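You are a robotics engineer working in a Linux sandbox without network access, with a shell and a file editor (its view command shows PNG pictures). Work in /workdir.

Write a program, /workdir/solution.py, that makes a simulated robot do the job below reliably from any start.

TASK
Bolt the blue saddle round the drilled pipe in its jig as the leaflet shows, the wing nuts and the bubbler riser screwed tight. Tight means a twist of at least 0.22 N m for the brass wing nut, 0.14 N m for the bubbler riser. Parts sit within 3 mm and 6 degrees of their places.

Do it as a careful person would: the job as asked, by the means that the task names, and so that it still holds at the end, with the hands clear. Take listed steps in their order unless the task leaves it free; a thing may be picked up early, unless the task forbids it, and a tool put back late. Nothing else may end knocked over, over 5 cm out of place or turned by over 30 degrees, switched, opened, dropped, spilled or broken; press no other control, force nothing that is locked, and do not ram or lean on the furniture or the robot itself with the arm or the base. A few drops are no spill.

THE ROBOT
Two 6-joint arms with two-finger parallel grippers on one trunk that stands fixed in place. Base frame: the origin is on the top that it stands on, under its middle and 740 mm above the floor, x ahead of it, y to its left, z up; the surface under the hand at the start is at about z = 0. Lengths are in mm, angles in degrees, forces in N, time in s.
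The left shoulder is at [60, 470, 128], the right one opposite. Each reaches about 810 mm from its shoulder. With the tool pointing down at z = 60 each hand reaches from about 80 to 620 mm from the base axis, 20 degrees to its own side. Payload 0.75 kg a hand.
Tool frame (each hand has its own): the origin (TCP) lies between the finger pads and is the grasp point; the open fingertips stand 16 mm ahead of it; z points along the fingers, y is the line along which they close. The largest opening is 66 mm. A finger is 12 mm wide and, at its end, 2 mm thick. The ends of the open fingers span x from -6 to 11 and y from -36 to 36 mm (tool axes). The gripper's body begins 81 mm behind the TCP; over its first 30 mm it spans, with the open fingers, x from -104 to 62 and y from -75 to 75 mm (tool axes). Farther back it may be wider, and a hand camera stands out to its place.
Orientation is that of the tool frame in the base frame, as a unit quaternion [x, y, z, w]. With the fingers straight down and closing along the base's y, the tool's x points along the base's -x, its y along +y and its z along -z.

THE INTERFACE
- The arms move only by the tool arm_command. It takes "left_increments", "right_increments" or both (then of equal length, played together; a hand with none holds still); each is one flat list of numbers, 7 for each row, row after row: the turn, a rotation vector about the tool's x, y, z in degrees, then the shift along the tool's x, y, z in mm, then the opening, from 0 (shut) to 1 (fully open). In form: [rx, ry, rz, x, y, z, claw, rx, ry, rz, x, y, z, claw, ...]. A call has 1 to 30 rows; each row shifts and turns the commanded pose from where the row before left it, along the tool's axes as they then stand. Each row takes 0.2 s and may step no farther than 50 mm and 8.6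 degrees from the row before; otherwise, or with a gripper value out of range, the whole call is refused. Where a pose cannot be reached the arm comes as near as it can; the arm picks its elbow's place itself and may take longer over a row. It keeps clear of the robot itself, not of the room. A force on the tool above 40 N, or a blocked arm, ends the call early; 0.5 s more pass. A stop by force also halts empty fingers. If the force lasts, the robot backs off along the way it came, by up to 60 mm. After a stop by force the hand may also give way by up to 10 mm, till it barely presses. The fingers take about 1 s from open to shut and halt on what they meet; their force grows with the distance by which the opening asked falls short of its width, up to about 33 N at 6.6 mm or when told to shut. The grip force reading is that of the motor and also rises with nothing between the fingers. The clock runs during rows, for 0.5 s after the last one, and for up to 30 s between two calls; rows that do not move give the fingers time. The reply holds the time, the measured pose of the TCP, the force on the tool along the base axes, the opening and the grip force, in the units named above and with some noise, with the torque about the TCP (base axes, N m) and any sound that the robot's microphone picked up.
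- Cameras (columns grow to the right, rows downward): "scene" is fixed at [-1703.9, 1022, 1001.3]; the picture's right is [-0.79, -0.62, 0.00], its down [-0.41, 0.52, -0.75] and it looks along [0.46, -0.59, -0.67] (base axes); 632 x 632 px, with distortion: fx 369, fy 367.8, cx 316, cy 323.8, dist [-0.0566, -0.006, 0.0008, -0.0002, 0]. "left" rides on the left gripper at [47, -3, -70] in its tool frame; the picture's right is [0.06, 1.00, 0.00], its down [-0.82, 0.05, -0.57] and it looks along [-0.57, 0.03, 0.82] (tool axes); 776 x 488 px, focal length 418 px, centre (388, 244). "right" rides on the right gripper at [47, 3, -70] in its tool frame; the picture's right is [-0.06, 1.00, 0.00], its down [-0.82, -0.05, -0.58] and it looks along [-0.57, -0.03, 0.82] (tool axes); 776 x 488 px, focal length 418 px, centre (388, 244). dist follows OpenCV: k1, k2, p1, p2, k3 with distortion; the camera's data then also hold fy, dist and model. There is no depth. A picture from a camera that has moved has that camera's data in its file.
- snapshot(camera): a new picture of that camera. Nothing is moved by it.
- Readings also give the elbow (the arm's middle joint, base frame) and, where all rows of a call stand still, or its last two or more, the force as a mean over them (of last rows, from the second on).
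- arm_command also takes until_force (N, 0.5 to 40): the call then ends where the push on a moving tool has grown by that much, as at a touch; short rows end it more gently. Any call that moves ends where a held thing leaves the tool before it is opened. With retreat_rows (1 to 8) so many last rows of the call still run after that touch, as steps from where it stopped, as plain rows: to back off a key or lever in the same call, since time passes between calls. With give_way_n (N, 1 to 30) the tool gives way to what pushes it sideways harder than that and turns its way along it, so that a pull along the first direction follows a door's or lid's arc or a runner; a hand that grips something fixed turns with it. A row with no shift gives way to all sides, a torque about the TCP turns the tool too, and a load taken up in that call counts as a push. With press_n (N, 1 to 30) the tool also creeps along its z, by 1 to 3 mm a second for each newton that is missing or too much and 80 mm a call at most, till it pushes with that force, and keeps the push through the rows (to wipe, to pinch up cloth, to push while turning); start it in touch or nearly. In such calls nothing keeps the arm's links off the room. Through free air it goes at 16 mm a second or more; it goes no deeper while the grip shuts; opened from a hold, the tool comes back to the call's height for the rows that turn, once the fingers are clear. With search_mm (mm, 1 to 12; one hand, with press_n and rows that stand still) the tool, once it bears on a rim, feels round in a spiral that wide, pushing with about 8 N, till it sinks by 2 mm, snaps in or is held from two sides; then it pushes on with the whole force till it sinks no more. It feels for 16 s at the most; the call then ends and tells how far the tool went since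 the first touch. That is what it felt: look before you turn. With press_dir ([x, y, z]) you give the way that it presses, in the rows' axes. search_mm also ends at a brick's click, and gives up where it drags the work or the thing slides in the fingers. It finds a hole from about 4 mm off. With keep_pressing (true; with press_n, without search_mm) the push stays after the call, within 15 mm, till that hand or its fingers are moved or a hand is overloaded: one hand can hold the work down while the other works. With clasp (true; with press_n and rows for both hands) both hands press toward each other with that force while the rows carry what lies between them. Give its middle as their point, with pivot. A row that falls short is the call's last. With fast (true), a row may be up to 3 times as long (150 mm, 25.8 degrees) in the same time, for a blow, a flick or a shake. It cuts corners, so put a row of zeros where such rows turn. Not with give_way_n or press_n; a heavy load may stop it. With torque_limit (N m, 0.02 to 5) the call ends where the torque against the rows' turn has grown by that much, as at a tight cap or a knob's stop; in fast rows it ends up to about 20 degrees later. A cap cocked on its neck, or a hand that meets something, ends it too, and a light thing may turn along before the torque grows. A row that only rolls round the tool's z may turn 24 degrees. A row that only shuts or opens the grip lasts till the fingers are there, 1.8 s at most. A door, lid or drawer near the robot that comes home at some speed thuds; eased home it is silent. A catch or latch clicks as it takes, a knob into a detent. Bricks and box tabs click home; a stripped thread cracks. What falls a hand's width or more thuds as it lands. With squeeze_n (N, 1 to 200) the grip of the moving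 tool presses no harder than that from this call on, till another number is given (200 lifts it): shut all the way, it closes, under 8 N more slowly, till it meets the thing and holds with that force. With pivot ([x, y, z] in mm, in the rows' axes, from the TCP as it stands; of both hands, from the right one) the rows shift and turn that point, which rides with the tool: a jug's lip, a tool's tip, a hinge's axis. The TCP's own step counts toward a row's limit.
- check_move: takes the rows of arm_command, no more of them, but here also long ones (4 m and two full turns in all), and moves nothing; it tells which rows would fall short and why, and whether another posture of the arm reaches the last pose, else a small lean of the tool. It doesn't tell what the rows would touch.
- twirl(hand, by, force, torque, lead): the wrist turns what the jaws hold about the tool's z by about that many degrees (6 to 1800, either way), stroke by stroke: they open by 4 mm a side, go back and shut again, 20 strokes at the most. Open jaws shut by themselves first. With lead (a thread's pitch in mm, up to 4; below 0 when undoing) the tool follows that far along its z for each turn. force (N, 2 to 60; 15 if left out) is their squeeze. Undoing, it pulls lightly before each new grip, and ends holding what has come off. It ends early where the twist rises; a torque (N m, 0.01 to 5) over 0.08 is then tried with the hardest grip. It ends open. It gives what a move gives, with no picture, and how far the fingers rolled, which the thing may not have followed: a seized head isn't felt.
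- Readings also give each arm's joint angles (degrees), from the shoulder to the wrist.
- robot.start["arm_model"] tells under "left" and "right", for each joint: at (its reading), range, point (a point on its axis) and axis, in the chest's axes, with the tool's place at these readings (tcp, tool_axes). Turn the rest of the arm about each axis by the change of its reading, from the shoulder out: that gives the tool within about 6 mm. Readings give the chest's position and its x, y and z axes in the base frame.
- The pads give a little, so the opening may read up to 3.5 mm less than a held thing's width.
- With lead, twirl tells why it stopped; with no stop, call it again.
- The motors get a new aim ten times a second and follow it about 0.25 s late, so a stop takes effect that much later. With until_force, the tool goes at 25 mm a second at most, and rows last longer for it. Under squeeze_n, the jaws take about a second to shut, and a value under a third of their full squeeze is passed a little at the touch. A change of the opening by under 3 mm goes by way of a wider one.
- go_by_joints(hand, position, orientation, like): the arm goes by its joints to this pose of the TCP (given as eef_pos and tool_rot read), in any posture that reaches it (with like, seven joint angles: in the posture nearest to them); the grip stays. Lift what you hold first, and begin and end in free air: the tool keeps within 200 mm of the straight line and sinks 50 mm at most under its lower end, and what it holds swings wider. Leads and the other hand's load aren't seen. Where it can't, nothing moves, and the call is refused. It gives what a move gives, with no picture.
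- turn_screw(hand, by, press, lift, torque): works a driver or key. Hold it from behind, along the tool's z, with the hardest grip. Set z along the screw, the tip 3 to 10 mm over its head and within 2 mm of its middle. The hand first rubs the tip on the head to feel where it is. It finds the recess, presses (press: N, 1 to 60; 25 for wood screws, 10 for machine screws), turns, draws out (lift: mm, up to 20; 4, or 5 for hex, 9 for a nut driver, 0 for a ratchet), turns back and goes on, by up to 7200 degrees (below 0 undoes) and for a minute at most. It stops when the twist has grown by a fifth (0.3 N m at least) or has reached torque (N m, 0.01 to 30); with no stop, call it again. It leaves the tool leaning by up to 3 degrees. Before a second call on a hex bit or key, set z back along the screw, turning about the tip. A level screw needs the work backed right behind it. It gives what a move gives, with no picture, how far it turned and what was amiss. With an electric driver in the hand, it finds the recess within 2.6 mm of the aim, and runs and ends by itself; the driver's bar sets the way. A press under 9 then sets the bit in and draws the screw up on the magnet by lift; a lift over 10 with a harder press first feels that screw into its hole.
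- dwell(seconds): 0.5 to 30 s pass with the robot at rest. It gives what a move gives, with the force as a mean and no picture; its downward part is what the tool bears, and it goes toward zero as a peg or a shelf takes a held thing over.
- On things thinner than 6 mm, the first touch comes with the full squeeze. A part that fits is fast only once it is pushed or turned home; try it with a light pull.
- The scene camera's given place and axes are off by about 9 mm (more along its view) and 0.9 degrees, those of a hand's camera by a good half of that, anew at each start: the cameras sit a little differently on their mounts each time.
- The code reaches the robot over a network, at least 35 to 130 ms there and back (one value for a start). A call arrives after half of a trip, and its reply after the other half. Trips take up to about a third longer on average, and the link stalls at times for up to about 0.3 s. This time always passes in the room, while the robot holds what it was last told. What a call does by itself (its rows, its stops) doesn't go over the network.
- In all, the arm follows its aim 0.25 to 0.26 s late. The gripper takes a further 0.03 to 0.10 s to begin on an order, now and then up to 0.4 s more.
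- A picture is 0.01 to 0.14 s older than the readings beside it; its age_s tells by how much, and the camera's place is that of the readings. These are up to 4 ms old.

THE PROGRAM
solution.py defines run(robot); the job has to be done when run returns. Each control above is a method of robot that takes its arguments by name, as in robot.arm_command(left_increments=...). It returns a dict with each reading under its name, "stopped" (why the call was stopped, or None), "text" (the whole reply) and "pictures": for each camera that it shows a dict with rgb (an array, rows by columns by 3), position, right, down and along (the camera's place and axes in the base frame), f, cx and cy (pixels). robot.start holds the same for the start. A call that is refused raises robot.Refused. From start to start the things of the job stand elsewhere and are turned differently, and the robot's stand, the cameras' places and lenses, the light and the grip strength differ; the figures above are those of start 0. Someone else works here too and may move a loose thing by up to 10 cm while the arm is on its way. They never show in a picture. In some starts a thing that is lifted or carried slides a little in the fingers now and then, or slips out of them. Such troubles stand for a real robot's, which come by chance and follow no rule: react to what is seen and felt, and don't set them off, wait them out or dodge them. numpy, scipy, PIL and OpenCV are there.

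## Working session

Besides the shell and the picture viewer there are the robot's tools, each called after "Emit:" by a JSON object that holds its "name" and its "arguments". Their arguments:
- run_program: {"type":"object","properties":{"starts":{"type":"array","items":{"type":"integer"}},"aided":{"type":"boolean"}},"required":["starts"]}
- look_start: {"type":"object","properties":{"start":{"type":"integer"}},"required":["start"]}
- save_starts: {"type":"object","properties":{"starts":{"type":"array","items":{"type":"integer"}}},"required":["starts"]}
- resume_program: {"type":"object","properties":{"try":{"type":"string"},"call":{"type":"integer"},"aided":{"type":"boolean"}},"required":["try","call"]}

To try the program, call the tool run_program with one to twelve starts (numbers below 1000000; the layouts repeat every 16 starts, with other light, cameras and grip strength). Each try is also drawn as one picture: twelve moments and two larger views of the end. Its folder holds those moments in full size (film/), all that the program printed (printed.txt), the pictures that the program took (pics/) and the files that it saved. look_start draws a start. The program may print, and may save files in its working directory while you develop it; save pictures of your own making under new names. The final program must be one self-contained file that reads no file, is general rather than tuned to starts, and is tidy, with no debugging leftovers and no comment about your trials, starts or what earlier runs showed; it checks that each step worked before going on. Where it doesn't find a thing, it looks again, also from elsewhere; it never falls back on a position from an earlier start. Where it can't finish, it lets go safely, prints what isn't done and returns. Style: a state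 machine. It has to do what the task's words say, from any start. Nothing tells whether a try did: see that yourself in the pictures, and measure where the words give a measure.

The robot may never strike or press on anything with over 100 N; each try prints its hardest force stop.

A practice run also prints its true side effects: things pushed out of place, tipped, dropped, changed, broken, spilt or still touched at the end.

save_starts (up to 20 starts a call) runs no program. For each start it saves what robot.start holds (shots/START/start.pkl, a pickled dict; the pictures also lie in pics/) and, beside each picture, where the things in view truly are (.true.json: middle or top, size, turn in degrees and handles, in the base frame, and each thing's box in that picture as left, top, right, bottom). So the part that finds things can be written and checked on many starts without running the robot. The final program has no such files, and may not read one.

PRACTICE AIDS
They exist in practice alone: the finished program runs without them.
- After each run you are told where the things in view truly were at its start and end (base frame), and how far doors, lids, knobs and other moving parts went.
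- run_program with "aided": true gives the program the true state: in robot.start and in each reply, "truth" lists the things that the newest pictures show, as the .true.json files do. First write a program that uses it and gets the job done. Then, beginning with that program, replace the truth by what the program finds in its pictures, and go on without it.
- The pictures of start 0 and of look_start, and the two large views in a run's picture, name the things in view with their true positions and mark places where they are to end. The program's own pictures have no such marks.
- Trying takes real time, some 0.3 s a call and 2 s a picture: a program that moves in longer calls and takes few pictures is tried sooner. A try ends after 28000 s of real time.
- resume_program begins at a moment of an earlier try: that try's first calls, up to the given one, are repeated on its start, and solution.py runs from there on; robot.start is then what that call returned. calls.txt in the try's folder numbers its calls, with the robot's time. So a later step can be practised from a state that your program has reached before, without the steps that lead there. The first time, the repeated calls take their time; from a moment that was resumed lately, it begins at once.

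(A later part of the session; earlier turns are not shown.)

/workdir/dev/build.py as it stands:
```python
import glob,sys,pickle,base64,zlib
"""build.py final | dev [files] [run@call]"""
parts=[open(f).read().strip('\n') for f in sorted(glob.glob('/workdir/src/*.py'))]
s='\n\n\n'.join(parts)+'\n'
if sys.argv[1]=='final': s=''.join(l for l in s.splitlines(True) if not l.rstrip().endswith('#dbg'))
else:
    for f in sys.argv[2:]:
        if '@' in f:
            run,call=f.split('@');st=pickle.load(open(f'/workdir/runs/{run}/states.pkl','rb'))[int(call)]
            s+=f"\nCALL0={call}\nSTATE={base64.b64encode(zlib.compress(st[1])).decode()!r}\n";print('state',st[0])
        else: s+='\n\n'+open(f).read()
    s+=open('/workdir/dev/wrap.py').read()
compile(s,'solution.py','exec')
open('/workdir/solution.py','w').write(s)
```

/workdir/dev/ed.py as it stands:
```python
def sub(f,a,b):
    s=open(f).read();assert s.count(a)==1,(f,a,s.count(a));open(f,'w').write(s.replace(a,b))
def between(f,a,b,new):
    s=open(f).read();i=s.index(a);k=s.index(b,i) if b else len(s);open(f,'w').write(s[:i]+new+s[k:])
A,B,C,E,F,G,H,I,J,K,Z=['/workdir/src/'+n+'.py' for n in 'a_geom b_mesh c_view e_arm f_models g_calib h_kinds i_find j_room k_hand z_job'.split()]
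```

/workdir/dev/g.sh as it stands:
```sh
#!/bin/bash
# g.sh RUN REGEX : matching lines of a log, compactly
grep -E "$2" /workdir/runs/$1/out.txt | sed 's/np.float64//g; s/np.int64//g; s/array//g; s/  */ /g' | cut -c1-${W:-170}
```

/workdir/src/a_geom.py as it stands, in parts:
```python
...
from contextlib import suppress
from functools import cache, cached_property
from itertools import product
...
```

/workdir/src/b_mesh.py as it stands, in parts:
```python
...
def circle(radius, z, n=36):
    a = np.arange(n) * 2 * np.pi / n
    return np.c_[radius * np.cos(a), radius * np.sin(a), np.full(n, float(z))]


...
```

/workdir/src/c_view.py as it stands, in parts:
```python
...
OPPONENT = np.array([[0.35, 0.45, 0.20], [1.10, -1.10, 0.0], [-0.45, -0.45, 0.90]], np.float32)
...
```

```bash
cd /workdir && for s in 1008 1010 1011 1013 1015 1020 1022 1023; do d=runs/035_start$s; echo "== $s pics $(ls $d/pics | wc -l) last: $(stat -c %y $d/out.txt | cut -c12-19) $(grep '>>' $d/out.txt | tail -1)"; tail -2 $d/printed.txt | cut -c1-200; grep TROUBLE $d/out.txt; done; dmesg 2>/dev/null | tail -8; cat dev/wrap.py; cat src/c_view.py | sed -n 1,75p
```

```text
== 1008 pics 50 last: 06:20:52 
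== 1010 pics 58 last: 06:20:19 
== 1011 pics 52 last: 06:20:54 
== 1013 pics 46 last: 06:21:24 
== 1015 pics 48 last: 06:20:55 
== 1020 pics 46 last: 06:21:28 
== 1022 pics 50 last: 06:20:56 
== 1023 pics 56 last: 06:20:19 


# ======== dev wrapper
import pickle, contextlib, traceback, io, base64, zlib, sys, time as _time
np.set_printoptions(suppress=True, linewidth=200, precision=2)
class Log:
    def __init__(s,r): s.r=r; s.start=r.start; s.log=[('start',{},s.strip(r.start))]; s.Refused=r.Refused; s.n=0; s.shots=0; s.fits=[]; s.states={}; s.last_truth=r.start.get('truth') or []
    def strip(s,d): return {k:({c:{a:b for a,b in p.items() if a!='rgb'} for c,p in v.items()} if k=='pictures' else v) for k,v in d.items()}
    def __getattr__(s,n):
        if n.startswith('__'): raise AttributeError(n)
        def f(**kw):
            s.n+=1
            d=getattr(s.r,n)(**kw); s.log.append((n,kw,s.strip(d))); s.shots+=n=='snapshot'
            if d.get('truth'): s.last_truth=d['truth']
            if d.get('stopped') or 'out of reach' in d['text'] or d.get('sound') or d.get('sounds'): print('   !',s.n,d.get('stopped'),[l for l in d['text'].split('\n') if not l.startswith(('left_','right_','chest','time'))])
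            return d
        return f
_look=Arm.look
def _look2(s):
    p=_look(s);p.index=LOG.shots-1;return p
Arm.look=_look2
_refine=refine
def refine(pictures,thing,*a,**k):
    r=_refine(pictures,thing,*a,**k)
    LOG.fits.append((thing.kind.name,[(getattr(p,'index',-1),p.view@r.pose,p.view@thing.pose) for p in pictures],r.merit,r.pose));return r
def _shared():
    out={k:v for k,v in globals().items() if isinstance(v,(Mesh,Kind))}
    return {**out,'LOG':LOG}
class _P(pickle.Pickler):
    def persistent_id(s,o):
        if isinstance(o,(Mesh,Kind,Log)): return next((('g',k) for k,v in _shared().items() if v is o),None)
        if isinstance(o,type) and globals().get(o.__name__) is o and o.__module__==Arm.__module__: return ('g',o.__name__)
        if isinstance(o,Picture): return ('g','_nothing')
_nothing=None
class _U(pickle.Unpickler):
    def persistent_load(s,k): return globals()[k[1]]
def checkpoint(name,obj):
    b=io.BytesIO();_P(b).dump(obj);LOG.states[CALL0+LOG.n]=(name,b.getvalue());print(f'== {name} @ call {CALL0+LOG.n} shot {LOG.shots}')
def restored():
    return _U(io.BytesIO(zlib.decompress(base64.b64decode(STATE)))).load()
def truth(name):
    return [(o['centre'],o['yaw'],o['tilt'],o['foot_top_z']) for o in LOG.last_truth if o['name'].endswith(name)]
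CALL0=globals().get('CALL0',0);STATE=globals().get('STATE')
_body=globals().get('body') or run
def run(robot):
    robot=Log(robot);globals()['LOG']=robot;t0=_time.process_time()
    try:
        with open('out.txt','w') as f, contextlib.redirect_stdout(f):
            try: _body(robot)
            except Exception: traceback.print_exc(file=f); print('CRASH',traceback.format_exc()[-200:])
    finally:
        pickle.dump(robot.log,open('log.pkl','wb'));pickle.dump(robot.fits,open('fits.pkl','wb'));pickle.dump(robot.states,open('states.pkl','wb'))
    print(''.join(open('out.txt').readlines()[-2:])[-300:],'cpu',round(_time.process_time()-t0))
# ---------------------------------------------------------------- pictures and edge fitting

OPPONENT = np.array([[0.35, 0.45, 0.20], [1.10, -1.10, 0.0], [-0.45, -0.45, 0.90]], np.float32)


class Picture:
    """One picture of a hand camera, taken with the fingers at some opening; 'blind' marks the pixels that they cover."""

    def __init__(self, data, opening):
        u, _, v = np.linalg.svd(np.array([data["right"], data["down"], data["along"]], float).T)
        self.given, self.opening = frame(data["position"], u @ v), opening
        self.rgb = np.ascontiguousarray(data["rgb"][..., :3])
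        self.height, self.width = self.rgb.shape[:2]
        self.f = float(data["f"])
        self.centre = np.array([data["cx"], data["cy"]], float) - 0.5
        self.colour = self.smooth @ OPPONENT.T
        self.set_blind(np.zeros((self.height, self.width), bool))

    @property
    def smooth(self):
        return cv2.GaussianBlur(self.rgb.astype(np.float32), (0, 0), 0.7)

    def set_blind(self, mask):
        self.blind, self._bins = mask, {}

    def project(self, points):
        return points[..., :2] / np.maximum(points[..., 2:], 1.0) * self.f + self.centre

    def ray(self, pixel):
        pixel = np.asarray(pixel, float)
        return np.concatenate([(pixel - self.centre) / self.f, np.ones(pixel.shape[:-1] + (1,))], -1)

    def look_up(self, image, pixels):
        u = np.clip(np.rint(pixels[..., 0]), 0, self.width - 1).astype(int)
        v = np.clip(np.rint(pixels[..., 1]), 0, self.height - 1).astype(int)
        return image[v, u]

    def shows(self, pixels, margin=3):
        inside = ((pixels >= margin) & (pixels < [self.width - margin, self.height - margin])).all(-1)
        return inside & ~self.look_up(self.blind, pixels)

    def silhouette(self, bodies, margin=0):
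        """The pixels that bodies cover, given as (mesh, pose in the camera frame)."""
        mask = np.zeros((self.height, self.width), np.uint8)
        for mesh, t in bodies:
            quads = apply(t, mesh.points)[mesh.quads[mesh.facing(inv(t)[:3, 3])]]
            for quad in self.project(quads[(quads[..., 2] > 5).all(1)]):
                cv2.fillConvexPoly(mask, np.rint(quad).astype(np.int32), 1)
        return cv2.dilate(mask, cv2.getStructuringElement(cv2.MORPH_ELLIPSE, (2 * margin + 1,) * 2)) > 0

    @cached_property
    def chroma(self):
        """Red and blue against green, on a log scale."""
        tone = np.log(self.smooth + 20)
        return (tone[..., ::2] - tone[..., 1:2]).astype(np.float16)

    def likeness(self, hues, pixels):
        """How much the pixels look like one of the hues, from 0 to 1."""
        chroma = self.look_up(self.chroma, pixels).astype(float)
        return np.max([np.exp(-0.5 * (norm(chroma - hue[:2]) / hue[2]) ** 2) for hue in hues], 0)

    def edge_bins(self, spread):
        """For eight directions, how clearly an edge runs across that direction, in percent."""
        if spread not in self._bins:
            tone = np.log(self.smooth + 30) @ (OPPONENT * np.float32([[0.6], [1.0], [1.0]])).T
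            tone = cv2.GaussianBlur(tone, (0, 0), 0.45 * spread)
            dx, dy = cv2.Sobel(tone, -1, 1, 0) / 8, cv2.Sobel(tone, -1, 0, 1) / 8
            xx, xy, yy = (dx * dx).sum(2), (dx * dy).sum(2), (dy * dy).sum(2)
            power = xx + yy + (0.05 / (0.8 + 0.45 * spread)) ** 2
            bins = [((xx - yy) * np.cos(a) + 2 * xy * np.sin(a)) / power for a in np.arange(8) * np.pi / 4]
            bins = np.rint(100 * np.maximum(np.stack(bins, -1), -0.3)).astype(np.int8)
            bins[self.blind] = 0
            bins[[0, -1]] = bins[:, [0, -1]] = 0
            self._bins[spread] = bins
        return self._bins[spread]
```

```bash
cd /workdir && sed -n 75,210p src/c_view.py; cat dev/mock.py | head -70
```

```text
        return self._bins[spread]

    def edges_near(self, pixels, normals, reach):
        """For each point, the offset along its normal of the likeliest edge, and that edge's clarity."""
        steps = np.arange(-2 * reach - 1.5, 2 * reach + 1.6, 0.5)
        line = pixels[:, None] + steps[None, :, None] * normals[:, None]
        along = normals[:, None, ::-1] * [1, -1]
        profile = sum(cv2.remap(self.colour, (line + k * along).astype(np.float32), None, cv2.INTER_LINEAR,
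                                borderMode=cv2.BORDER_REPLICATE) for k in (-1, 0, 1)) / 3
        slope = norm(profile[:, 2:] - profile[:, :-2])
        before, here, after = slope[:, :-2], slope[:, 1:-1], slope[:, 2:]
        peak = (here >= before) & (here > after) & self.shows(line[:, 2:-2], 2)
        offset = steps[2:-2] + 0.25 * np.clip((before - after) / np.minimum(before - 2 * here + after, -1e-6), -1, 1)
        merit = peak * here / (here + 15) * np.exp(-0.5 * (offset / reach) ** 2)
        best = np.arange(len(pixels)), merit.argmax(1)
        return offset[best], (merit[best] > 0) * here[best] ** 2 / (here[best] ** 2 + 36)


def hidden(points, bodies):
    """Which points (camera frame) lie behind the bodies, given as (mesh, pose in the camera frame)."""
    covered = np.zeros(len(points), bool)
    if not len(points):
        return covered
    rays = np.c_[points[:, :2] / points[:, 2:], np.ones(len(points))].astype(np.float32)
    for mesh, t in bodies:
        quads = apply(t, mesh.points)[mesh.quads[mesh.facing(inv(t)[:3, 3])]]
        quads = quads[(quads[..., 2] > 5).all(1)]
        flat = quads[..., :2] / quads[..., 2:]
        quads = quads[((flat.max(1) > rays[:, :2].min(0)) & (flat.min(1) < rays[:, :2].max(0))).all(1)]
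        faces = np.concatenate([quads[:, [0, 1, 2]], quads[:, [0, 2, 3]]])
        faces = faces[np.abs(np.linalg.det(faces)) > 1e-3]
        if len(faces):
            shares = (rays @ np.linalg.inv(faces).astype(np.float32).transpose(1, 2, 0).reshape(3, -1))
            a, b, c = np.split(shares, 3, axis=1)
            nearer = (a + b + c) * (points[:, 2:] - 0.7).astype(np.float32) > 1
            covered |= ((np.minimum(np.minimum(a, b), c) >= 0) & nearer).any(1)
    return covered


class Outline:
    """Points on those edges of a mesh that a picture should show."""

    def __init__(self, picture, mesh, t, others=(), spacing=4.0, whole=False):
        front = mesh.facing(inv(t)[:3, 3])[mesh.sides]
        rim = front[:, 0] != front[:, 1]
        edges = np.flatnonzero(rim | (mesh.crease & front[:, 0]))
        ends = apply(t, mesh.points[mesh.ends[edges]])
        length = norm(picture.project(ends[:, 1]) - picture.project(ends[:, 0])) * (ends[..., 2] > 15).all(1)
        run = np.r_[0, np.cumsum(np.minimum(length, 1500))]
        marks = np.arange(spacing / 2, run[-1], spacing)
        at = np.searchsorted(run, marks) - 1
        share = ((marks - run[at]) / np.diff(run)[at])[:, None]
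        seen = ends[at, 0] * (1 - share) + ends[at, 1] * share
        keep = picture.shows(picture.project(seen)) | whole
        keep[keep] = ~hidden(seen[keep], [(mesh, t), *others])
        self.edges, self.share = edges[at[keep]], share[keep]
        a, b = mesh.points[mesh.ends[self.edges]].transpose(1, 0, 2)
        self.points, self.ways = a + (b - a) * self.share, unit(b - a)
        self.weights = mesh.trust[self.edges] * np.where(rim[self.edges], 1.0, 0.7)
        self.picture = picture

    def place(self, t):
        """Pixels and normals with the mesh at pose t."""
        points = apply(t, self.points)
        pixels = self.picture.project(points)
        way = unit(self.picture.project(points + 0.1 * self.ways @ t[:3, :3].T) - pixels)
        return pixels, way[:, ::-1] * [1, -1]

    def sweep(self, t, shifts, spread):
        """Mean edge clarity under the outline at pose t, for each of many shifts along the camera's axes."""
        picture, normals = self.picture, self.place(t)[1]
        which = np.rint(np.arctan2(normals[:, 1], normals[:, 0]) * 8 / np.pi).astype(np.int32) % 8
        points, shifts = apply(t, self.points).astype(np.float32), np.asarray(shifts, np.float32)
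        bins, weights = picture.edge_bins(spread).ravel(), np.float32(self.weights / max(100 * self.weights.sum(), 1e-9))
        out = []
        for first in range(0, len(shifts), 400):
            x, y, z = (shifts[first:first + 400, k, None] + points[:, k] for k in range(3))
            scale = picture.f / np.maximum(z, 1)
            u = np.clip(x * scale + float(picture.centre[0] + 0.5), 0, picture.width - 1).astype(np.int32)
            v = np.clip(y * scale + float(picture.centre[1] + 0.5), 0, picture.height - 1).astype(np.int32)
            out.append(bins.take((v * picture.width + u) * 8 + which) @ weights)
        return np.concatenate(out)

    def search(self, poses, shifts, spread):
        """The best of some poses under many shifts, and its score."""
        merit = np.array([self.sweep(t, shifts, spread) for t in poses])
        i, k = np.unravel_index(merit.argmax(), merit.shape)
        return pose(*shifts[k]) @ poses[i], merit[i, k]


class Fit:
    """Gauss-Newton fit of parameters x to the edges in pictures.

    layout(x) lists (picture, mesh, pose in the camera frame, fitted); a mesh that is not fitted only hides.
    """

    def __init__(self, layout, x, mean, information, reaches=(4, 2.5, 1.5, 1.0, 1.0), spacing=4.0):
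        x = np.array(x, float)
        for reach in reaches:
            items = layout(x)
            found = []
            for i, (picture, mesh, t, fitted) in enumerate(items):
                if fitted:
                    others = [(m, u) for k, (p, m, u, _) in enumerate(items) if p is picture and k != i]
                    outline = Outline(picture, mesh, t, others, spacing)
                    if len(outline.points):
                        pixels, normals = outline.place(t)
                        offset, clarity = picture.edges_near(pixels, normals, reach)
                        found.append((i, outline, normals, (pixels * normals).sum(1) + offset, clarity))
            self.x, self.information, self.support, self.seen = x, 0 * information, {}, {}
            if not found:
                return

            def misses(y):
                at = layout(y)
                return np.concatenate([(o.picture.project(apply(at[i][2], o.points)) * n).sum(1) - aim
                                       for i, o, n, aim, _ in found])

            miss, jacobian = slopes(misses, x)
            weight = np.concatenate([o.weights * clarity for _, o, _, _, clarity in found]) * spacing / 4
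            step = np.zeros(len(x))
            for _ in range(4):
                robust = weight / (1 + ((miss + jacobian @ step) / (0.55 * reach)) ** 2)
                own = jacobian.T @ (jacobian * robust[:, None])
                step = np.linalg.solve(own + information, information @ (mean - x) - jacobian.T @ (robust * miss))
            x = x + step
            close = np.abs(miss + jacobian @ step) < 1.0
            for i, outline, _, _, clarity in found:
                hit, close = close[:len(clarity)], close[len(clarity):]
                self.seen[i] = outline.weights.sum() * spacing
                self.support[i] = (outline.weights * clarity * hit).sum() / outline.weights.sum()
            self.x, self.information = x, own
"""mock.py run call: the state machine on a perfect robot with perfect sight, to catch slips of the pen"""
exec(open("/workdir/dev/lib.py").read())
import time
RUN=sys.argv[1];J=job_at(RUN,int(sys.argv[2]));H=J.hand;A=H.arm

N=Job.__new__(Job);Hand0=Hand;Hand=lambda r:H;Job.__init__(N,None);Hand=Hand0
N.overview=shots(RUN,J,range(13));J=N
for t in H.things:
    if t.kind: t.kind=t.kind
class R:
    Refused=type("Refused",(Exception,),{})
    def __init__(s): s.t=0;s.at=A.command.copy();s.open=66;s.calls=0;s.pics=0
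    def reply(s,stopped=None,tz=0):
        return dict(time_s=round(s.t,1),right_eef_pos=s.at[:3,3],right_tool_rot=Rotation.from_matrix(s.at[:3,:3]).as_quat(),right_opening=s.open,stopped=stopped,text='',
            right_wrist_force=[0,0,0],right_wrist_torque=[0,0,tz],right_finger_force=0,**{'right_joint angles':[0]*7})
    def arm_command(s,right_increments,**k):
        rows=np.reshape(right_increments,(-1,7));assert 0<len(rows)<=30;s.calls+=1
        m=3 if k.get('fast') else 1
        if J.step and J.step.part and J.step.twist and J.step.height<.5 and 'torque_limit' in k: rows=rows[:1]
        for r in rows:
            assert norm(r[:3])<=8.6*m and norm(r[3:6])<=50*m
            s.at=s.at@pose(*r[3:6],*r[:3]);s.t+=.2;s.open=66*r[6] or 24
            q=joints_for(s.at);assert (q>JOINT_LOW-.1).all() and (q<JOINT_HIGH+.1).all(),q
        s.t+=.6
        low=J.step and J.step.part and J.step.twist and J.step.height<.5
        return s.reply('torque' if low and 'torque_limit' in k else None,1)
    def go_by_joints(s,hand,position,orientation,like):
        s.at=frame(position,Rotation.from_quat(orientation).as_matrix());return s.reply()
    def snapshot(s,camera):
        c=s.at@CAMERA_MOUNT;s.pics+=1
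        return dict(pictures=dict(right=dict(rgb=np.zeros((488,776,3),np.uint8),f=418,cx=388,cy=244,position=c[:3,3],right=c[:3,0],down=c[:3,1],along=c[:3,2])))
H.tried=[];Arm.allows=lambda *a:True;time.sleep=lambda s:0
A.robot=H.robot=J.robot=R();A.lead=lambda q,w:np.zeros(6)
def refine(p,t,*a,**k):
    r=Thing(t.mesh,t.pose,t.kind,.8);r.support=r.last=np.float64(.8);return r
Calibration.see_jig=lambda *a,**k:True
rolls=[None,5,0,None,None,None,0,0,0,0]
def roll_by_print(*a): return rolls.pop(0)
t0=time.time();J.run(J.choose);print(A.robot.calls,A.robot.pics,time.time()-t0)
```

```bash
cd /workdir/dev && python3 - <<'EOF'
from ed import *
sub(A,"from functools import cache, cached_property","from functools import cache, cached_property, lru_cache")
sub(C,"        self.colour = self.smooth @ OPPONENT.T\n","")
sub(C,'''    def set_blind(self, mask):
        self.blind, self._bins = mask, {}
''','''    @lru_cache(5)
    def colour(self):
        """Brightness and two opponent colours."""
        return self.smooth @ OPPONENT.T

    def set_blind(self, mask):
        self.blind = mask
        self.edge_bins.cache_clear()
''')
sub(C,"cv2.remap(self.colour, (line","cv2.remap(self.colour(), (line")
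between(C,"    def edge_bins(self, spread):","    def edges_near",'''    @lru_cache(14)
    def edge_bins(self, spread):
        """For eight directions, how clearly an edge runs across that direction, in percent."""
        tone = np.log(self.smooth + 30) @ (OPPONENT * np.float32([[0.6], [1.0], [1.0]])).T
        tone = cv2.GaussianBlur(tone, (0, 0), 0.45 * spread)
        dx, dy = cv2.Sobel(tone, -1, 1, 0, scale=1 / 8), cv2.Sobel(tone, -1, 0, 1, scale=1 / 8)
        xx, xy, yy = (np.einsum("ijk,ijk->ij", a, b) for a, b in ((dx, dx), (dx, dy), (dy, dy)))
        gain = 100 * ~self.blind / (xx + yy + (0.05 / (0.8 + 0.45 * spread)) ** 2)
        level, slant = np.float32((xx - yy) * gain), np.float32(2 * xy * gain)
        bins = np.stack([np.rint(np.maximum(level * cos + slant * sin, -30)).astype(np.int8)
                         for cos, sin, _ in circle(1, 0, 8).astype(np.float32)], -1)
        bins[[0, -1]] = bins[:, [0, -1]] = 0
        return bins

''')
EOF
grep -n "def circle" -A5 ../src/b_mesh.py; grep -n "\.colour" ../src/*.py; python3 t122.py 035_start1012 120
```

```text
25:def circle(radius, z, n=36):
26-    a = np.arange(n) * 2 * np.pi / n
27-    return np.c_[radius * np.cos(a), radius * np.sin(a), np.full(n, float(z))]
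28-
29-
30-def hexagon(flats, z, n=36):
../src/c_view.py:86:        profile = sum(cv2.remap(self.colour(), (line + k * along).astype(np.float32), None, cv2.INTER_LINEAR,
numpy+cv2 43
loaded 80 80
 shot 6 109 109
 shot 12 118 118
   leaflet 232 232 [ 518. -128.    0.    0.    0.    3.]
   leaflet 229 245 [ 358. -840.    0.    0.    0.    0.]
 shot 18 191 245
   pipe False 222 245 1.7 [([420.9, -180.05, 24.37, 1.58, 1.55, 88.67], 0.922)]
   saddle outlet False 239 245 1.4 [([506.4, -520.91, -0.29, -0.13, 0.21, 174.95], 0.793)]
   lower saddle half False 239 245 0.6 [([152.2, -138.78, -0.83, 0.07, 0.04, 151.18], 0.93)]
   washer board False 245 245 1.0 [([354.49, 112.64, -0.57, -0.18, 0.09, -86.99], 0.903)]
   bubbler riser False 252 252 1.8 [([356.74, -498.8, 0.21, -0.12, -0.1, -3.05], 0.834)]
   grommet False 260 260 1.3 [([164.12, 101.45, -0.46, 0.04, -0.02, -1.68], 0.836)]
   wing nut False 260 260 1.6 [([187.33, -474.97, -0.16, -0.09, -0.04, 136.78], 0.868), ([206.47, -241.61, -0.85, -0.01, 0.0, 164.19], 0.868)]
   bolt False 266 266 1.7 [([354.92, -445.3, -0.75, 0.1, -0.08, 5.91], 0.835), ([376.74, 18.42, -1.24, 0.04, 0.01, 8.6], 0.724)]
   washer False 266 266 2.2 [([299.5, 109.75, 16.02, 0.03, -0.0, 1.41], 0.815), ([354.32, 112.22, 15.85, 0.07, -0.01, -0.18], 0.801)]
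 shot 24 197 267
 shot 30 201 267
 shot 36 201 267
stop at 120 go_by_joints
end 201 267 cpu 38.8
```

```bash
cd /workdir && python3 dev/build.py dev && python3 dev/mock.py 020_start3 42 | tail -2 && cp -r src keep/src_036
```

```text
Done: the saddle is bolted round the pipe; the wing nuts and the riser are tight.
338 96 15.474827289581299
```

Emit:
{"name": "run_program", "arguments": {"starts": [1024,1026,1027,1029,1031,1036,1038,1039], "aided": true}}

```text
start 1024: the program ran to its end; ended at 963 s after 598 calls; force stops 0; side effects: none; picture: runs/036_start1024/film.png
truly, at the start (base frame, mm): lower saddle half middle [94.0, -146.0, 10.0], turned 149.0 degrees; drilled pipe middle [470.0, -127.0, 17.0], turned 90.0 degrees; saddle outlet middle [212.0, -448.0, 22.0], turned 105.0 degrees; saddle bolt middle [331.0, 4.0, 15.0], turned 65.0 degrees; brass wing nut middle [330.0, -552.0, 12.0], turned 142.0 degrees; bubbler riser middle [434.0, -507.0, 44.0], turned -47.0 degrees; torn diaphragm middle [440.0, 330.0, 16.0], turned -90.0 degrees; valve leaflet middle [629.0, 460.0, 133.0], turned -90.0 degrees; green valve bonnet middle [350.0, 650.0, 29.0], turned -90.0 degrees; tray middle [380.0, 225.0, 12.0], turned -90.0 degrees; test gauge middle [245.0, -600.0, 44.0], turned -90.0 degrees; washer board middle [376.0, 119.0, 8.0], turned -90.0 degrees; pipe rest middle [425.0, -190.0, 11.0], turned -90.0 degrees; pump parts board middle [160.0, -600.0, 10.0], turned -90.0 degrees; check spring middle [185.0, -627.0, 17.0], turned -90.0 degrees
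truly, at the end (base frame, mm): drilled pipe middle [300.0, -191.0, 48.0], turned 90.0 degrees; saddle outlet middle [300.0, -190.0, 72.0], turned 90.0 degrees; saddle bolt middle [260.0, -190.0, 52.0], turned 141.0 degrees; saddle washer middle [260.0, -190.0, 56.0], turned 150.0 degrees; brass wing nut middle [260.0, -190.0, 68.0], turned 163.0 degrees; bubbler riser middle [300.0, -190.0, 127.0], turned 155.0 degrees; torn diaphragm middle [440.0, 330.0, 16.0], turned -90.0 degrees; valve leaflet middle [629.0, 460.0, 133.0], turned -90.0 degrees; green valve bonnet middle [350.0, 650.0, 29.0], turned -90.0 degrees; tray middle [380.0, 225.0, 12.0], turned -90.0 degrees; pipe rest middle [425.0, -190.0, 11.0], turned -90.0 degrees; saddle leaflet middle [607.0, -191.0, 133.0], turned -91.0 degrees; washer board middle [376.0, 119.0, 8.0], turned -90.0 degrees
>> finish None 962.4
Done: the saddle is bolted round the pipe; the wing nuts and the riser are tight.
 cpu 133

start 1026: the program ran to its end; ended at 1286 s after 876 calls; force stops 0; side effects: none; picture: runs/036_start1026/film.png
truly, at the start (base frame, mm): lower saddle half middle [182.0, 92.0, 10.0], turned 134.0 degrees; drilled pipe middle [429.0, -124.0, 25.0], turned -97.0 degrees; saddle outlet middle [140.0, -306.0, 22.0], turned 106.0 degrees; saddle bolt middle [384.0, 16.0, 15.0], turned -9.0 degrees; saddle bolt middle [450.0, -326.0, 15.0], turned 166.0 degrees; brass wing nut middle [498.0, -419.0, 12.0], turned -3.0 degrees; brass wing nut middle [358.0, -414.0, 12.0], turned 123.0 degrees; bubbler riser middle [228.0, -453.0, 44.0], turned -104.0 degrees; torn diaphragm middle [440.0, 330.0, 16.0], turned -90.0 degrees; green valve bonnet middle [350.0, 650.0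, 29.0], turned -90.0 degrees; valve leaflet middle [629.0, 460.0, 133.0], turned -90.0 degrees; tray middle [380.0, 225.0, 12.0], turned -90.0 degrees; test gauge middle [245.0, -600.0, 44.0], turned -90.0 degrees; washer board middle [338.0, 113.0, 8.0], turned -92.0 degrees; pump parts board middle [160.0, -600.0, 10.0], turned -90.0 degrees; pipe rest middle [428.0, -124.0, 11.0], turned -97.0 degrees
truly, at the end (base frame, mm): drilled pipe middle [300.0, -190.0, 49.0], turned -90.0 degrees; saddle outlet middle [300.0, -190.0, 73.0], turned 90.0 degrees; saddle bolt middle [260.0, -190.0, 51.0], turned -35.0 degrees; saddle washer middle [259.0, -190.0, 57.0], turned 122.0 degrees; brass wing nut middle [259.0, -190.0, 69.0], turned -32.0 degrees; bubbler riser middle [299.0, -190.0, 128.0], turned 107.0 degrees; torn diaphragm middle [440.0, 330.0, 16.0], turned -90.0 degrees; valve leaflet middle [629.0, 460.0, 133.0], turned -90.0 degrees; green valve bonnet middle [350.0, 650.0, 29.0], turned -90.0 degrees; tray middle [380.0, 225.0, 12.0], turned -90.0 degrees; saddle leaflet middle [608.0, -163.0, 133.0], turned -90.0 degrees; washer board middle [337.0, 113.0, 8.0], turned -92.0 degrees
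>> finish None 1284.7
Done: the saddle is bolted round the pipe; the wing nuts and the riser are tight.
 cpu 196

start 1027: the program ran to its end; ended at 1023 s after 671 calls; force stops 0; side effects: none; picture: runs/036_start1027/film.png
truly, at the start (base frame, mm): lower saddle half middle [181.0, -78.0, 10.0], turned -146.0 degrees; drilled pipe middle [429.0, -213.0, 25.0], turned -90.0 degrees; orange grommet middle [271.0, -34.0, 11.0], turned 157.0 degrees; saddle outlet middle [471.0, -483.0, 22.0], turned 173.0 degrees; saddle bolt middle [380.0, -56.0, 15.0], turned -34.0 degrees; saddle washer middle [309.0, 78.0, 17.0], turned -98.0 degrees; saddle washer middle [364.0, 71.0, 17.0], turned -98.0 degrees; brass wing nut middle [425.0, -370.0, 12.0], turned -131.0 degrees; bubbler riser middle [154.0, -176.0, 44.0], turned 144.0 degrees; washer board middle [364.0, 71.0, 8.0], turned -98.0 degrees; pipe rest middle [428.0, -213.0, 11.0], turned -90.0 degrees; new diaphragm middle [270.0, 245.0, 16.0], turned -90.0 degrees; tray middle [380.0, 225.0, 12.0], turned -90.0 degrees; saddle leaflet middle [595.0, -53.0, 133.0], turned -83.0 degrees; pump parts board middle [160.0, -600.0, 10.0], turned -90.0 degrees; torn diaphragm middle [440.0, 330.0, 16.0], turned -90.0 degrees
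truly, at the end (base frame, mm): drilled pipe middle [300.0, -191.0, 49.0], turned -90.0 degrees; orange grommet middle [300.0, -191.0, 68.0], turned 95.0 degrees; saddle outlet middle [300.0, -191.0, 72.0], turned -90.0 degrees; saddle bolt middle [340.0, -190.0, 53.0], turned -39.0 degrees; saddle washer middle [259.0, -190.0, 56.0], turned 124.0 degrees; saddle bolt middle [260.0, -190.0, 51.0], turned -96.0 degrees; saddle washer middle [339.0, -190.0, 57.0], turned 32.0 degrees; brass wing nut middle [260.0, -190.0, 69.0], turned 148.0 degrees; bubbler riser middle [300.0, -191.0, 127.0], turned -91.0 degrees; valve leaflet middle [629.0, 460.0, 133.0], turned -90.0 degrees; torn diaphragm middle [440.0, 330.0, 16.0], turned -90.0 degrees; green valve bonnet middle [350.0, 650.0, 29.0], turned -90.0 degrees; pipe rest middle [429.0, -212.0, 11.0], turned -90.0 degrees; tray middle [380.0, 225.0, 12.0], turned -90.0 degrees; new diaphragm middle [270.0, 245.0, 16.0], turned -90.0 degrees; saddle leaflet middle [595.0, -53.0, 133.0], turned -83.0 degrees
>> finish None 1022.1
Done: the saddle is bolted round the pipe; the wing nuts and the riser are tight.
 cpu 170

start 1029: the program ran to its end; ended at 1221 s after 793 calls; force stops 0; side effects: none; picture: runs/036_start1029/film.png
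truly, at the start (base frame, mm): lower saddle half middle [160.0, -40.0, 10.0], turned 0.0 degrees; drilled pipe middle [420.0, -96.0, 25.0], turned -91.0 degrees; saddle outlet middle [109.0, -263.0, 22.0], turned 24.0 degrees; brass wing nut middle [373.0, -227.0, 12.0], turned 98.0 degrees; brass wing nut middle [344.0, -354.0, 12.0], turned -157.0 degrees; bubbler riser middle [450.0, -431.0, 44.0], turned 168.0 degrees; valve leaflet middle [629.0, 460.0, 133.0], turned -90.0 degrees; torn diaphragm middle [440.0, 330.0, 16.0], turned -90.0 degrees; green valve bonnet middle [350.0, 650.0, 29.0], turned -90.0 degrees; saddle leaflet middle [578.0, -156.0, 133.0], turned -90.0 degrees; tray middle [380.0, 225.0, 12.0], turned -90.0 degrees; test gauge middle [245.0, -600.0, 44.0], turned -90.0 degrees; new diaphragm middle [270.0, 245.0, 16.0], turned -90.0 degrees; pipe rest middle [419.0, -96.0, 11.0], turned -91.0 degrees; pump parts board middle [160.0, -600.0, 10.0], turned -90.0 degrees
truly, at the end (base frame, mm): drilled pipe middle [300.0, -191.0, 49.0], turned -90.0 degrees; saddle outlet middle [299.0, -190.0, 73.0], turned 90.0 degrees; saddle bolt middle [260.0, -190.0, 52.0], turned 21.0 degrees; saddle washer middle [259.0, -190.0, 56.0], turned 106.0 degrees; brass wing nut middle [259.0, -190.0, 69.0], turned 172.0 degrees; bubbler riser middle [298.0, -190.0, 128.0], turned 15.0 degrees; valve leaflet middle [629.0, 460.0, 133.0], turned -90.0 degrees; torn diaphragm middle [440.0, 330.0, 16.0], turned -90.0 degrees; green valve bonnet middle [350.0, 650.0, 29.0], turned -90.0 degrees; pipe rest middle [420.0, -96.0, 11.0], turned -91.0 degrees; saddle leaflet middle [578.0, -156.0, 133.0], turned -90.0 degrees; tray middle [380.0, 225.0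, 12.0], turned -90.0 degrees; new diaphragm middle [270.0, 245.0, 16.0], turned -90.0 degrees; washer board middle [340.0, 103.0, 8.0], turned -93.0 degrees
>> finish None 1220.2
Done: the saddle is bolted round the pipe; the wing nuts and the riser are tight.
 cpu 180

start 1031: the program ran to its end; ended at 1012 s after 614 calls; force stops 0; side effects: none; picture: runs/036_start1031/film.png
truly, at the start (base frame, mm): lower saddle half middle [87.0, -248.0, 10.0], turned 23.0 degrees; drilled pipe middle [393.0, -198.0, 25.0], turned -91.0 degrees; saddle bolt middle [326.0, -81.0, 15.0], turned -86.0 degrees; brass wing nut middle [307.0, -426.0, 12.0], turned 136.0 degrees; brass wing nut middle [264.0, -598.0, 12.0], turned 64.0 degrees; bubbler riser middle [323.0, -316.0, 44.0], turned 13.0 degrees; valve leaflet middle [579.0, 410.0, 133.0], turned -90.0 degrees; green valve bonnet middle [300.0, 600.0, 29.0], turned -90.0 degrees; torn diaphragm middle [390.0, 280.0, 16.0], turned -90.0 degrees; saddle leaflet middle [567.0, -362.0, 133.0], turned -88.0 degrees; pipe rest middle [392.0, -198.0, 11.0], turned -91.0 degrees; test gauge middle [195.0, -650.0, 44.0], turned -90.0 degrees; tray middle [330.0, 175.0, 12.0], turned -90.0 degrees; new diaphragm middle [220.0, 195.0, 16.0], turned -90.0 degrees; pump parts board middle [110.0, -650.0, 10.0], turned -90.0 degrees
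truly, at the end (base frame, mm): drilled pipe middle [251.0, -240.0, 48.0], turned -90.0 degrees; saddle outlet middle [251.0, -240.0, 72.0], turned -90.0 degrees; saddle bolt middle [210.0, -240.0, 51.0], turned -96.0 degrees; saddle washer middle [210.0, -240.0, 56.0], turned -138.0 degrees; brass wing nut middle [290.0, -240.0, 69.0], turned -5.0 degrees; brass wing nut middle [210.0, -240.0, 69.0], turned 149.0 degrees; bubbler riser middle [251.0, -240.0, 127.0], turned -165.0 degrees; valve leaflet middle [579.0, 410.0, 133.0], turned -90.0 degrees; green valve bonnet middle [300.0, 600.0, 29.0], turned -90.0 degrees; torn diaphragm middle [390.0, 280.0, 16.0], turned -90.0 degrees; pipe rest middle [392.0, -198.0, 11.0], turned -91.0 degrees; washer board middle [305.0, 13.0, 8.0], turned -55.0 degrees; tray middle [330.0, 175.0, 12.0], turned -90.0 degrees; saddle leaflet middle [567.0, -362.0, 133.0], turned -88.0 degrees; new diaphragm middle [220.0, 195.0, 16.0], turned -90.0 degrees
>> finish None 1011.2
Done: the saddle is bolted round the pipe; the wing nuts and the riser are tight.
 cpu 162

start 1036: the program ran to its end; ended at 965 s after 647 calls; force stops 0; side effects: none; picture: runs/036_start1036/film.png
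truly, at the start (base frame, mm): lower saddle half middle [104.0, -205.0, 10.0], turned -161.0 degrees; drilled pipe middle [361.0, -274.0, 25.0], turned -76.0 degrees; saddle outlet middle [276.0, -520.0, 22.0], turned 77.0 degrees; brass wing nut middle [410.0, -544.0, 12.0], turned 61.0 degrees; bubbler riser middle [190.0, -378.0, 44.0], turned 67.0 degrees; valve leaflet middle [579.0, 410.0, 133.0], turned -90.0 degrees; green valve bonnet middle [300.0, 600.0, 29.0], turned -90.0 degrees; saddle leaflet middle [546.0, -253.0, 133.0], turned -86.0 degrees; pipe rest middle [360.0, -274.0, 11.0], turned -76.0 degrees; torn diaphragm middle [390.0, 280.0, 16.0], turned -90.0 degrees; test gauge middle [195.0, -650.0, 44.0], turned -90.0 degrees; tray middle [330.0, 175.0, 12.0], turned -90.0 degrees; new diaphragm middle [220.0, 195.0, 16.0], turned -90.0 degrees; pump parts board middle [110.0, -650.0, 10.0], turned -90.0 degrees
truly, at the end (base frame, mm): drilled pipe middle [250.0, -239.0, 48.0], turned -90.0 degrees; saddle outlet middle [250.0, -240.0, 72.0], turned 90.0 degrees; saddle washer middle [210.0, -240.0, 56.0], turned -27.0 degrees; saddle bolt middle [210.0, -240.0, 51.0], turned -36.0 degrees; brass wing nut middle [210.0, -240.0, 69.0], turned -40.0 degrees; bubbler riser middle [251.0, -240.0, 127.0], turned -121.0 degrees; valve leaflet middle [579.0, 410.0, 133.0], turned -90.0 degrees; green valve bonnet middle [300.0, 600.0, 29.0], turned -90.0 degrees; torn diaphragm middle [390.0, 280.0, 16.0], turned -90.0 degrees; washer board middle [204.0, -45.0, 8.0], turned -107.0 degrees; saddle leaflet middle [546.0, -253.0, 133.0], turned -86.0 degrees; tray middle [330.0, 175.0, 12.0], turned -90.0 degrees; new diaphragm middle [220.0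, 195.0, 16.0], turned -90.0 degrees
>> finish None 963.8
Done: the saddle is bolted round the pipe; the wing nuts and the riser are tight.
 cpu 149

start 1038: the program ran to its end; ended at 980 s after 616 calls; force stops 0; side effects: none; picture: runs/036_start1038/film.png
truly, at the start (base frame, mm): lower saddle half middle [301.0, -6.0, 10.0], turned -122.0 degrees; drilled pipe middle [430.0, -184.0, 25.0], turned -88.0 degrees; orange grommet middle [424.0, -11.0, 11.0], turned -52.0 degrees; saddle outlet middle [486.0, -458.0, 22.0], turned 14.0 degrees; saddle bolt middle [370.0, -137.0, 15.0], turned -37.0 degrees; brass wing nut middle [306.0, -364.0, 12.0], turned -136.0 degrees; brass wing nut middle [442.0, -363.0, 12.0], turned 9.0 degrees; bubbler riser middle [186.0, -108.0, 44.0], turned 157.0 degrees; washer board middle [299.0, 121.0, 8.0], turned -93.0 degrees; tray middle [380.0, 225.0, 12.0], turned -90.0 degrees; pipe rest middle [429.0, -184.0, 11.0], turned -88.0 degrees; torn diaphragm middle [440.0, 330.0, 16.0], turned -90.0 degrees; saddle leaflet middle [612.0, -140.0, 133.0], turned -91.0 degrees; test gauge middle [245.0, -600.0, 44.0], turned -90.0 degrees; pump parts board middle [160.0, -600.0, 10.0], turned -90.0 degrees
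truly, at the end (base frame, mm): lower saddle half middle [300.0, -191.0, 37.0], turned 90.0 degrees; drilled pipe middle [300.0, -189.0, 49.0], turned -90.0 degrees; orange grommet middle [299.0, -189.0, 68.0], turned -51.0 degrees; saddle outlet middle [300.0, -190.0, 73.0], turned 90.0 degrees; saddle bolt middle [340.0, -190.0, 53.0], turned -159.0 degrees; brass wing nut middle [260.0, -190.0, 69.0], turned -35.0 degrees; bubbler riser middle [299.0, -190.0, 128.0], turned -62.0 degrees; valve leaflet middle [629.0, 460.0, 133.0], turned -90.0 degrees; torn diaphragm middle [440.0, 330.0, 16.0], turned -90.0 degrees; green valve bonnet middle [350.0, 650.0, 29.0], turned -90.0 degrees; pipe rest middle [428.0, -185.0, 11.0], turned -88.0 degrees; tray middle [380.0, 225.0, 12.0], turned -90.0 degrees; saddle leaflet middle [612.0, -140.0, 133.0], turned -91.0 degrees; washer board middle [299.0, 121.0, 8.0], turned -93.0 degrees
>> finish None 978.6
Done: the saddle is bolted round the pipe; the wing nuts and the riser are tight.
 cpu 170

start 1039: the program ran to its end; ended at 1096 s after 748 calls; force stops 0; side effects: none; picture: runs/036_start1039/film.png
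truly, at the start (base frame, mm): lower saddle half middle [185.0, -60.0, 10.0], turned 86.0 degrees; drilled pipe middle [407.0, -201.0, 25.0], turned -78.0 degrees; saddle outlet middle [166.0, -189.0, 22.0], turned 87.0 degrees; brass wing nut middle [315.0, -474.0, 12.0], turned -101.0 degrees; bubbler riser middle [321.0, -383.0, 44.0], turned 34.0 degrees; test gauge middle [245.0, -600.0, 44.0], turned -90.0 degrees; valve leaflet middle [629.0, 460.0, 133.0], turned -90.0 degrees; torn diaphragm middle [440.0, 330.0, 16.0], turned -90.0 degrees; green valve bonnet middle [350.0, 650.0, 29.0], turned -90.0 degrees; pump parts board middle [160.0, -600.0, 10.0], turned -90.0 degrees; tray middle [380.0, 225.0, 12.0], turned -90.0 degrees; pipe rest middle [406.0, -201.0, 11.0], turned -78.0 degrees
truly, at the end (base frame, mm): lower saddle half middle [299.0, -190.0, 36.0], turned 90.0 degrees; drilled pipe middle [299.0, -189.0, 48.0], turned 90.0 degrees; saddle outlet middle [166.0, -189.0, 22.0], turned 87.0 degrees; washer board middle [251.0, 86.0, 8.0], turned -85.0 degrees; tray middle [380.0, 225.0, 12.0], turned -90.0 degrees; torn diaphragm middle [440.0, 330.0, 16.0], turned -90.0 degrees; valve leaflet middle [629.0, 460.0, 133.0], turned -90.0 degrees; green valve bonnet middle [350.0, 650.0, 29.0], turned -90.0 degrees; pipe rest middle [406.0, -201.0, 11.0], turned -78.0 degrees; saddle leaflet middle [620.0, -174.0, 133.0], turned -90.0 degrees
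>> give_up grommet 1091.1
Not done: grommet, saddle outlet, washer, washer, wing nut, wing nut, bubbler riser - no grommet is to be seen
 cpu 182
```

```bash
cd /workdir; W=190 dev/g.sh 036_start1039 '.' | awk '/>> true_pipe grommet/,0' | cut -c1-190 | sed -n 1,95p; W=190 dev/g.sh 036_start1039 'found grommet' | head -2
```

```text
>> true_pipe grommet 251.2
 ink 0.06 0.0 68
 roll 2.464532830737525 0.3425072123905295 [([299.0, -189.0, 48.0], 90.0, 2, [31.0, 65.0])]
>> choose grommet 254.9
== choose grommet @ call 184 shot 49
>> fetch grommet 254.9
 grip grommet 0.6 (([ 0. , 0. , 17.5]), ([ 2.5, 0. , 11.5]), ((90), (-12), (0), (0)))
 pick 16 True 0.83 0.86 [-0.29 -0.47 0.01 0.95 -0.07 -1.33]
 pick 2 True 0.4 0.02 [ 0. 0.07 0.1 0.43 0. -1.41]
TROUBLE the grommet is not where it was
>> recover grommet 262.0
>> choose grommet 265.9
== choose grommet @ call 192 shot 51
>> fetch grommet 265.9
>> find grommet 265.9
 hint grommet [ 470.89 17.66 19.81 -177.83 3.12 -1.4 ] 178 0.76 0.9
 found grommet [(([ 470.91, 18.12, 19.16, -177.98, 5.14, -1.73]), 178, (0.69))]
>> fetch grommet 291.4
 grip grommet inf None
 grip grommet 47.9 (([0. , 0. , 3.5]), ([ 2.5, 0. , 13.5]), ((133.2922649171856), (150.0), (0.0), (0.0)))
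 pick 16 True 0.69 0.73 [ 0.43 0.42 0.6 -2.06 1.57 1.27]
 pick 2 True 0.57 0.5 [ 0.01 -0.07 -0.14 0.08 0.24 -3.87]
 arrived [-1.71 -1. 0.31 -0.12 0.14 0.09]
 settled [-0.63 0.71 -0.11 -0.04 0.09 -0.16]
 shut 0.0 17.5 [ 0.09 1.1 1.78 0.15 -0.11 -0.11]
TROUBLE the grommet is not in the hand
>> recover grommet 310.8
>> choose grommet 314.3
== choose grommet @ call 222 shot 59
>> fetch grommet 314.3
>> find grommet 314.3
 hint grommet [ 499.13 38. 17.56 -144.93 -57.75 58.62] 137 0.76 0.91
 found grommet [(([ 499.04, 37.81, 17.87, -132.3 , -75.73, 52.42]), 138, (0.65))]
>> fetch grommet 339.1
 grip grommet inf None
 grip grommet 34.2 (([0. , 0. , 3.5]), ([ 2.5, 0. , 15.5]), ((41.770642032171764), (-102.0), (0.0), (0.0)))
 pick 16 True 0.68 0.72 [-0.09 -0.45 0.37 0.47 -0.29 0. ]
 pick 2 True 0.71 0.71 [-0.19 -0.19 0.41 0.48 -0.51 -0.04]
 arrived [-0.94 -0.78 1.6 0.01 0.24 -0.32]
 settled [-0.23 -0.09 0.38 0.05 0.14 -0.45]
 shut 0.0 17.6 [-0.9 2.42 1.01 0.46 0.13 -0.19]
TROUBLE the grommet is not in the hand
>> recover grommet 356.1
>> choose grommet 359.7
== choose grommet @ call 251 shot 67
>> fetch grommet 359.7
>> find grommet 359.7
 hint grommet [ 81.28 -610.92 4.07 -45.56 -4.62 28.63] 45 0.55 0.46
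 found grommet []
 hint grommet [ 69.83 -593.37 9.4 -0.1 11.94 -0.24] 12 0.42 0.46
 found grommet []
 hint grommet [398.25 192.27 14.53 26.88 129.1 -75.63] 115 0.34 0.33
 found grommet []
TROUBLE no grommet is to be seen
>> recover grommet 467.7
>> choose grommet 472.2
== choose grommet @ call 324 shot 92
>> fetch grommet 472.2
>> find grommet 472.2
 hint grommet [ 61.97 -613.94 4.61 -44.77 34.88 -0.53] 57 0.59 0.57
 found grommet []
 hint grommet [ 74.45 -596.51 7.9 -0. -0. 0.24] 0 0.57 0.53
 found grommet []
 hint grommet [400.27 192.28 15.23 33.14 130.1 -78.51] 115 0.35 0.32
 found grommet []
TROUBLE no grommet is to be seen
>> recover grommet 562.7
>> choose grommet 567.0
== choose grommet @ call 388 shot 114
>> fetch grommet 567.0
>> find grommet 567.0
 hint grommet [ 72.41 -620.09 5.54 -58.31 28.49 39.92] 63 0.7 0.46
 found grommet []
 hint grommet [ 75.09 -597.66 7.45 -0.02 0. -0.07] 0 0.61 0.53
 found grommet []
 hint grommet [394.7 190.41 14.51 5.02 125.4 -67.46] 113 0.32 0.33
 found grommet []
TROUBLE no grommet is to be seen
>> recover grommet 655.7
>> choose grommet 660.0
== choose grommet @ call 452 shot 136
>> fetch grommet 660.0
>> find grommet 660.0
 hint grommet [ 70.75 -618.66 4.28 -52.56 22.86 24. ] 57 0.65 0.47
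 found grommet []
 hint grommet [ 74.62 -598.02 7.58 -0.01 -0.01 0.16] 0 0.64 0.56
 found grommet []
 hint grommet [394.47 190.98 13.6 -11.48 124.58 -74.21] 110 0.36 0.33
 found grommet []
 hint grommet [338.46 189.86 15.18 38.65 132.91 -78.43] 118 0.3 0.32
 found grommet []
TROUBLE no grommet is to be seen
>> recover grommet 761.7
>> choose grommet 766.0
== choose grommet @ call 525 shot 161
 found grommet [(([371.93, 11.39, -0.64, 0.06, 0. , -1.01]), (0.81))]
 found grommet [(([ 470.91, 18.12, 19.16, -177.98, 5.14, -1.73]), 178, (0.69))]
```

```bash
cd /workdir && for s in 1024 1026 1027 1029 1031 1036 1038; do echo "== $s"; W=150 dev/g.sh 036_start$s 'TROUBLE|refused|>> set_down|  ! ' | cut -c1-130; done
```

```text
== 1024
TROUBLE the pipe does not lie true
 ! 498 stopped in row 24 (right hand): the torque grew by the amount asked; the commanded pose is now the measured one ["right joi
 ! 515 stopped in row 9 (right hand): the torque grew by the amount asked; the commanded pose is now the measured one ["right join
 ! 526 stopped in row 8 (right hand): the torque grew by the amount asked; the commanded pose is now the measured one ["right join
 ! 577 stopped in row 15 (right hand): the torque grew by the amount asked; the commanded pose is now the measured one ["right joi
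 ! 593 stopped in row 3 (right hand): the torque grew by the amount asked; the commanded pose is now the measured one ["right join
== 1026
TROUBLE the pipe does not lie true
TROUBLE the wing nut is not where it was
 ! 556 stopped in row 22 (right hand): the torque grew by the amount asked; the commanded pose is now the measured one ["right joi
 ! 575 stopped in row 8 (right hand): the torque grew by the amount asked; the commanded pose is now the measured one ["right join
 ! 587 stopped in row 9 (right hand): the torque grew by the amount asked; the commanded pose is now the measured one ["right join
TROUBLE the bubbler riser does not go in
>> set_down bubbler riser 1037.4
 ! 850 stopped in row 15 (right hand): the torque grew by the amount asked; the commanded pose is now the measured one ["right joi
 ! 870 stopped in row 2 (right hand): the torque grew by the amount asked; the commanded pose is now the measured one ["right join
== 1027
TROUBLE the pipe does not lie true
TROUBLE the grommet sits badly
TROUBLE the pipe does not lie true
 ! 557 stopped in row 22 (right hand): the torque grew by the amount asked; the commanded pose is now the measured one ["right joi
 ! 577 stopped in row 9 (right hand): the torque grew by the amount asked; the commanded pose is now the measured one ["right join
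 ! 588 stopped in row 8 (right hand): the torque grew by the amount asked; the commanded pose is now the measured one ["right join
 ! 645 stopped in row 15 (right hand): the torque grew by the amount asked; the commanded pose is now the measured one ["right joi
 ! 665 stopped in row 3 (right hand): the torque grew by the amount asked; the commanded pose is now the measured one ["right join
== 1029
TROUBLE the grommet is not where it was
>> set_down grommet 364.9
>> set_down wing nut 622.4
TROUBLE the fingers did not get between the wings
 ! 647 stopped in row 22 (right hand): the torque grew by the amount asked; the commanded pose is now the measured one ["right joi
 ! 665 stopped in row 9 (right hand): the torque grew by the amount asked; the commanded pose is now the measured one ["right join
 ! 676 stopped in row 8 (right hand): the torque grew by the amount asked; the commanded pose is now the measured one ["right join
 ! 768 stopped in row 16 (right hand): the torque grew by the amount asked; the commanded pose is now the measured one ["right joi
 ! 787 stopped in row 3 (right hand): the torque grew by the amount asked; the commanded pose is now the measured one ["right join
== 1031
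TROUBLE the pipe does not lie true
 ! 497 stopped in row 20 (right hand): the torque grew by the amount asked; the commanded pose is now the measured one ["right joi
 ! 517 stopped in row 8 (right hand): the torque grew by the amount asked; the commanded pose is now the measured one ["right join
 ! 535 stopped in row 8 (right hand): the torque grew by the amount asked; the commanded pose is now the measured one ["right join
 ! 588 stopped in row 15 (right hand): the torque grew by the amount asked; the commanded pose is now the measured one ["right joi
 ! 608 stopped in row 3 (right hand): the torque grew by the amount asked; the commanded pose is now the measured one ["right join
== 1036
 ! 278 stopped in row 1 (right hand): the held thing left the tool; the commanded pose is now the measured one ["right joints allo
TROUBLE the saddle outlet is not in the hand
 ! 543 stopped in row 25 (right hand): the torque grew by the amount asked; the commanded pose is now the measured one ["right joi
 ! 563 stopped in row 9 (right hand): the torque grew by the amount asked; the commanded pose is now the measured one ["right join
 ! 576 stopped in row 9 (right hand): the torque grew by the amount asked; the commanded pose is now the measured one ["right join
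 ! 630 stopped in row 16 (right hand): the torque grew by the amount asked; the commanded pose is now the measured one ["right joi
 ! 642 stopped in row 3 (right hand): the torque grew by the amount asked; the commanded pose is now the measured one ["right join
== 1038
 ! 503 stopped in row 21 (right hand): the torque grew by the amount asked; the commanded pose is now the measured one ["right joi
 ! 523 stopped in row 9 (right hand): the torque grew by the amount asked; the commanded pose is now the measured one ["right join
 ! 540 stopped in row 8 (right hand): the torque grew by the amount asked; the commanded pose is now the measured one ["right join
 ! 596 stopped in row 16 (right hand): the torque grew by the amount asked; the commanded pose is now the measured one ["right joi
 ! 609 stopped in row 2 (right hand): the torque grew by the amount asked; the commanded pose is now the measured one ["right join
```

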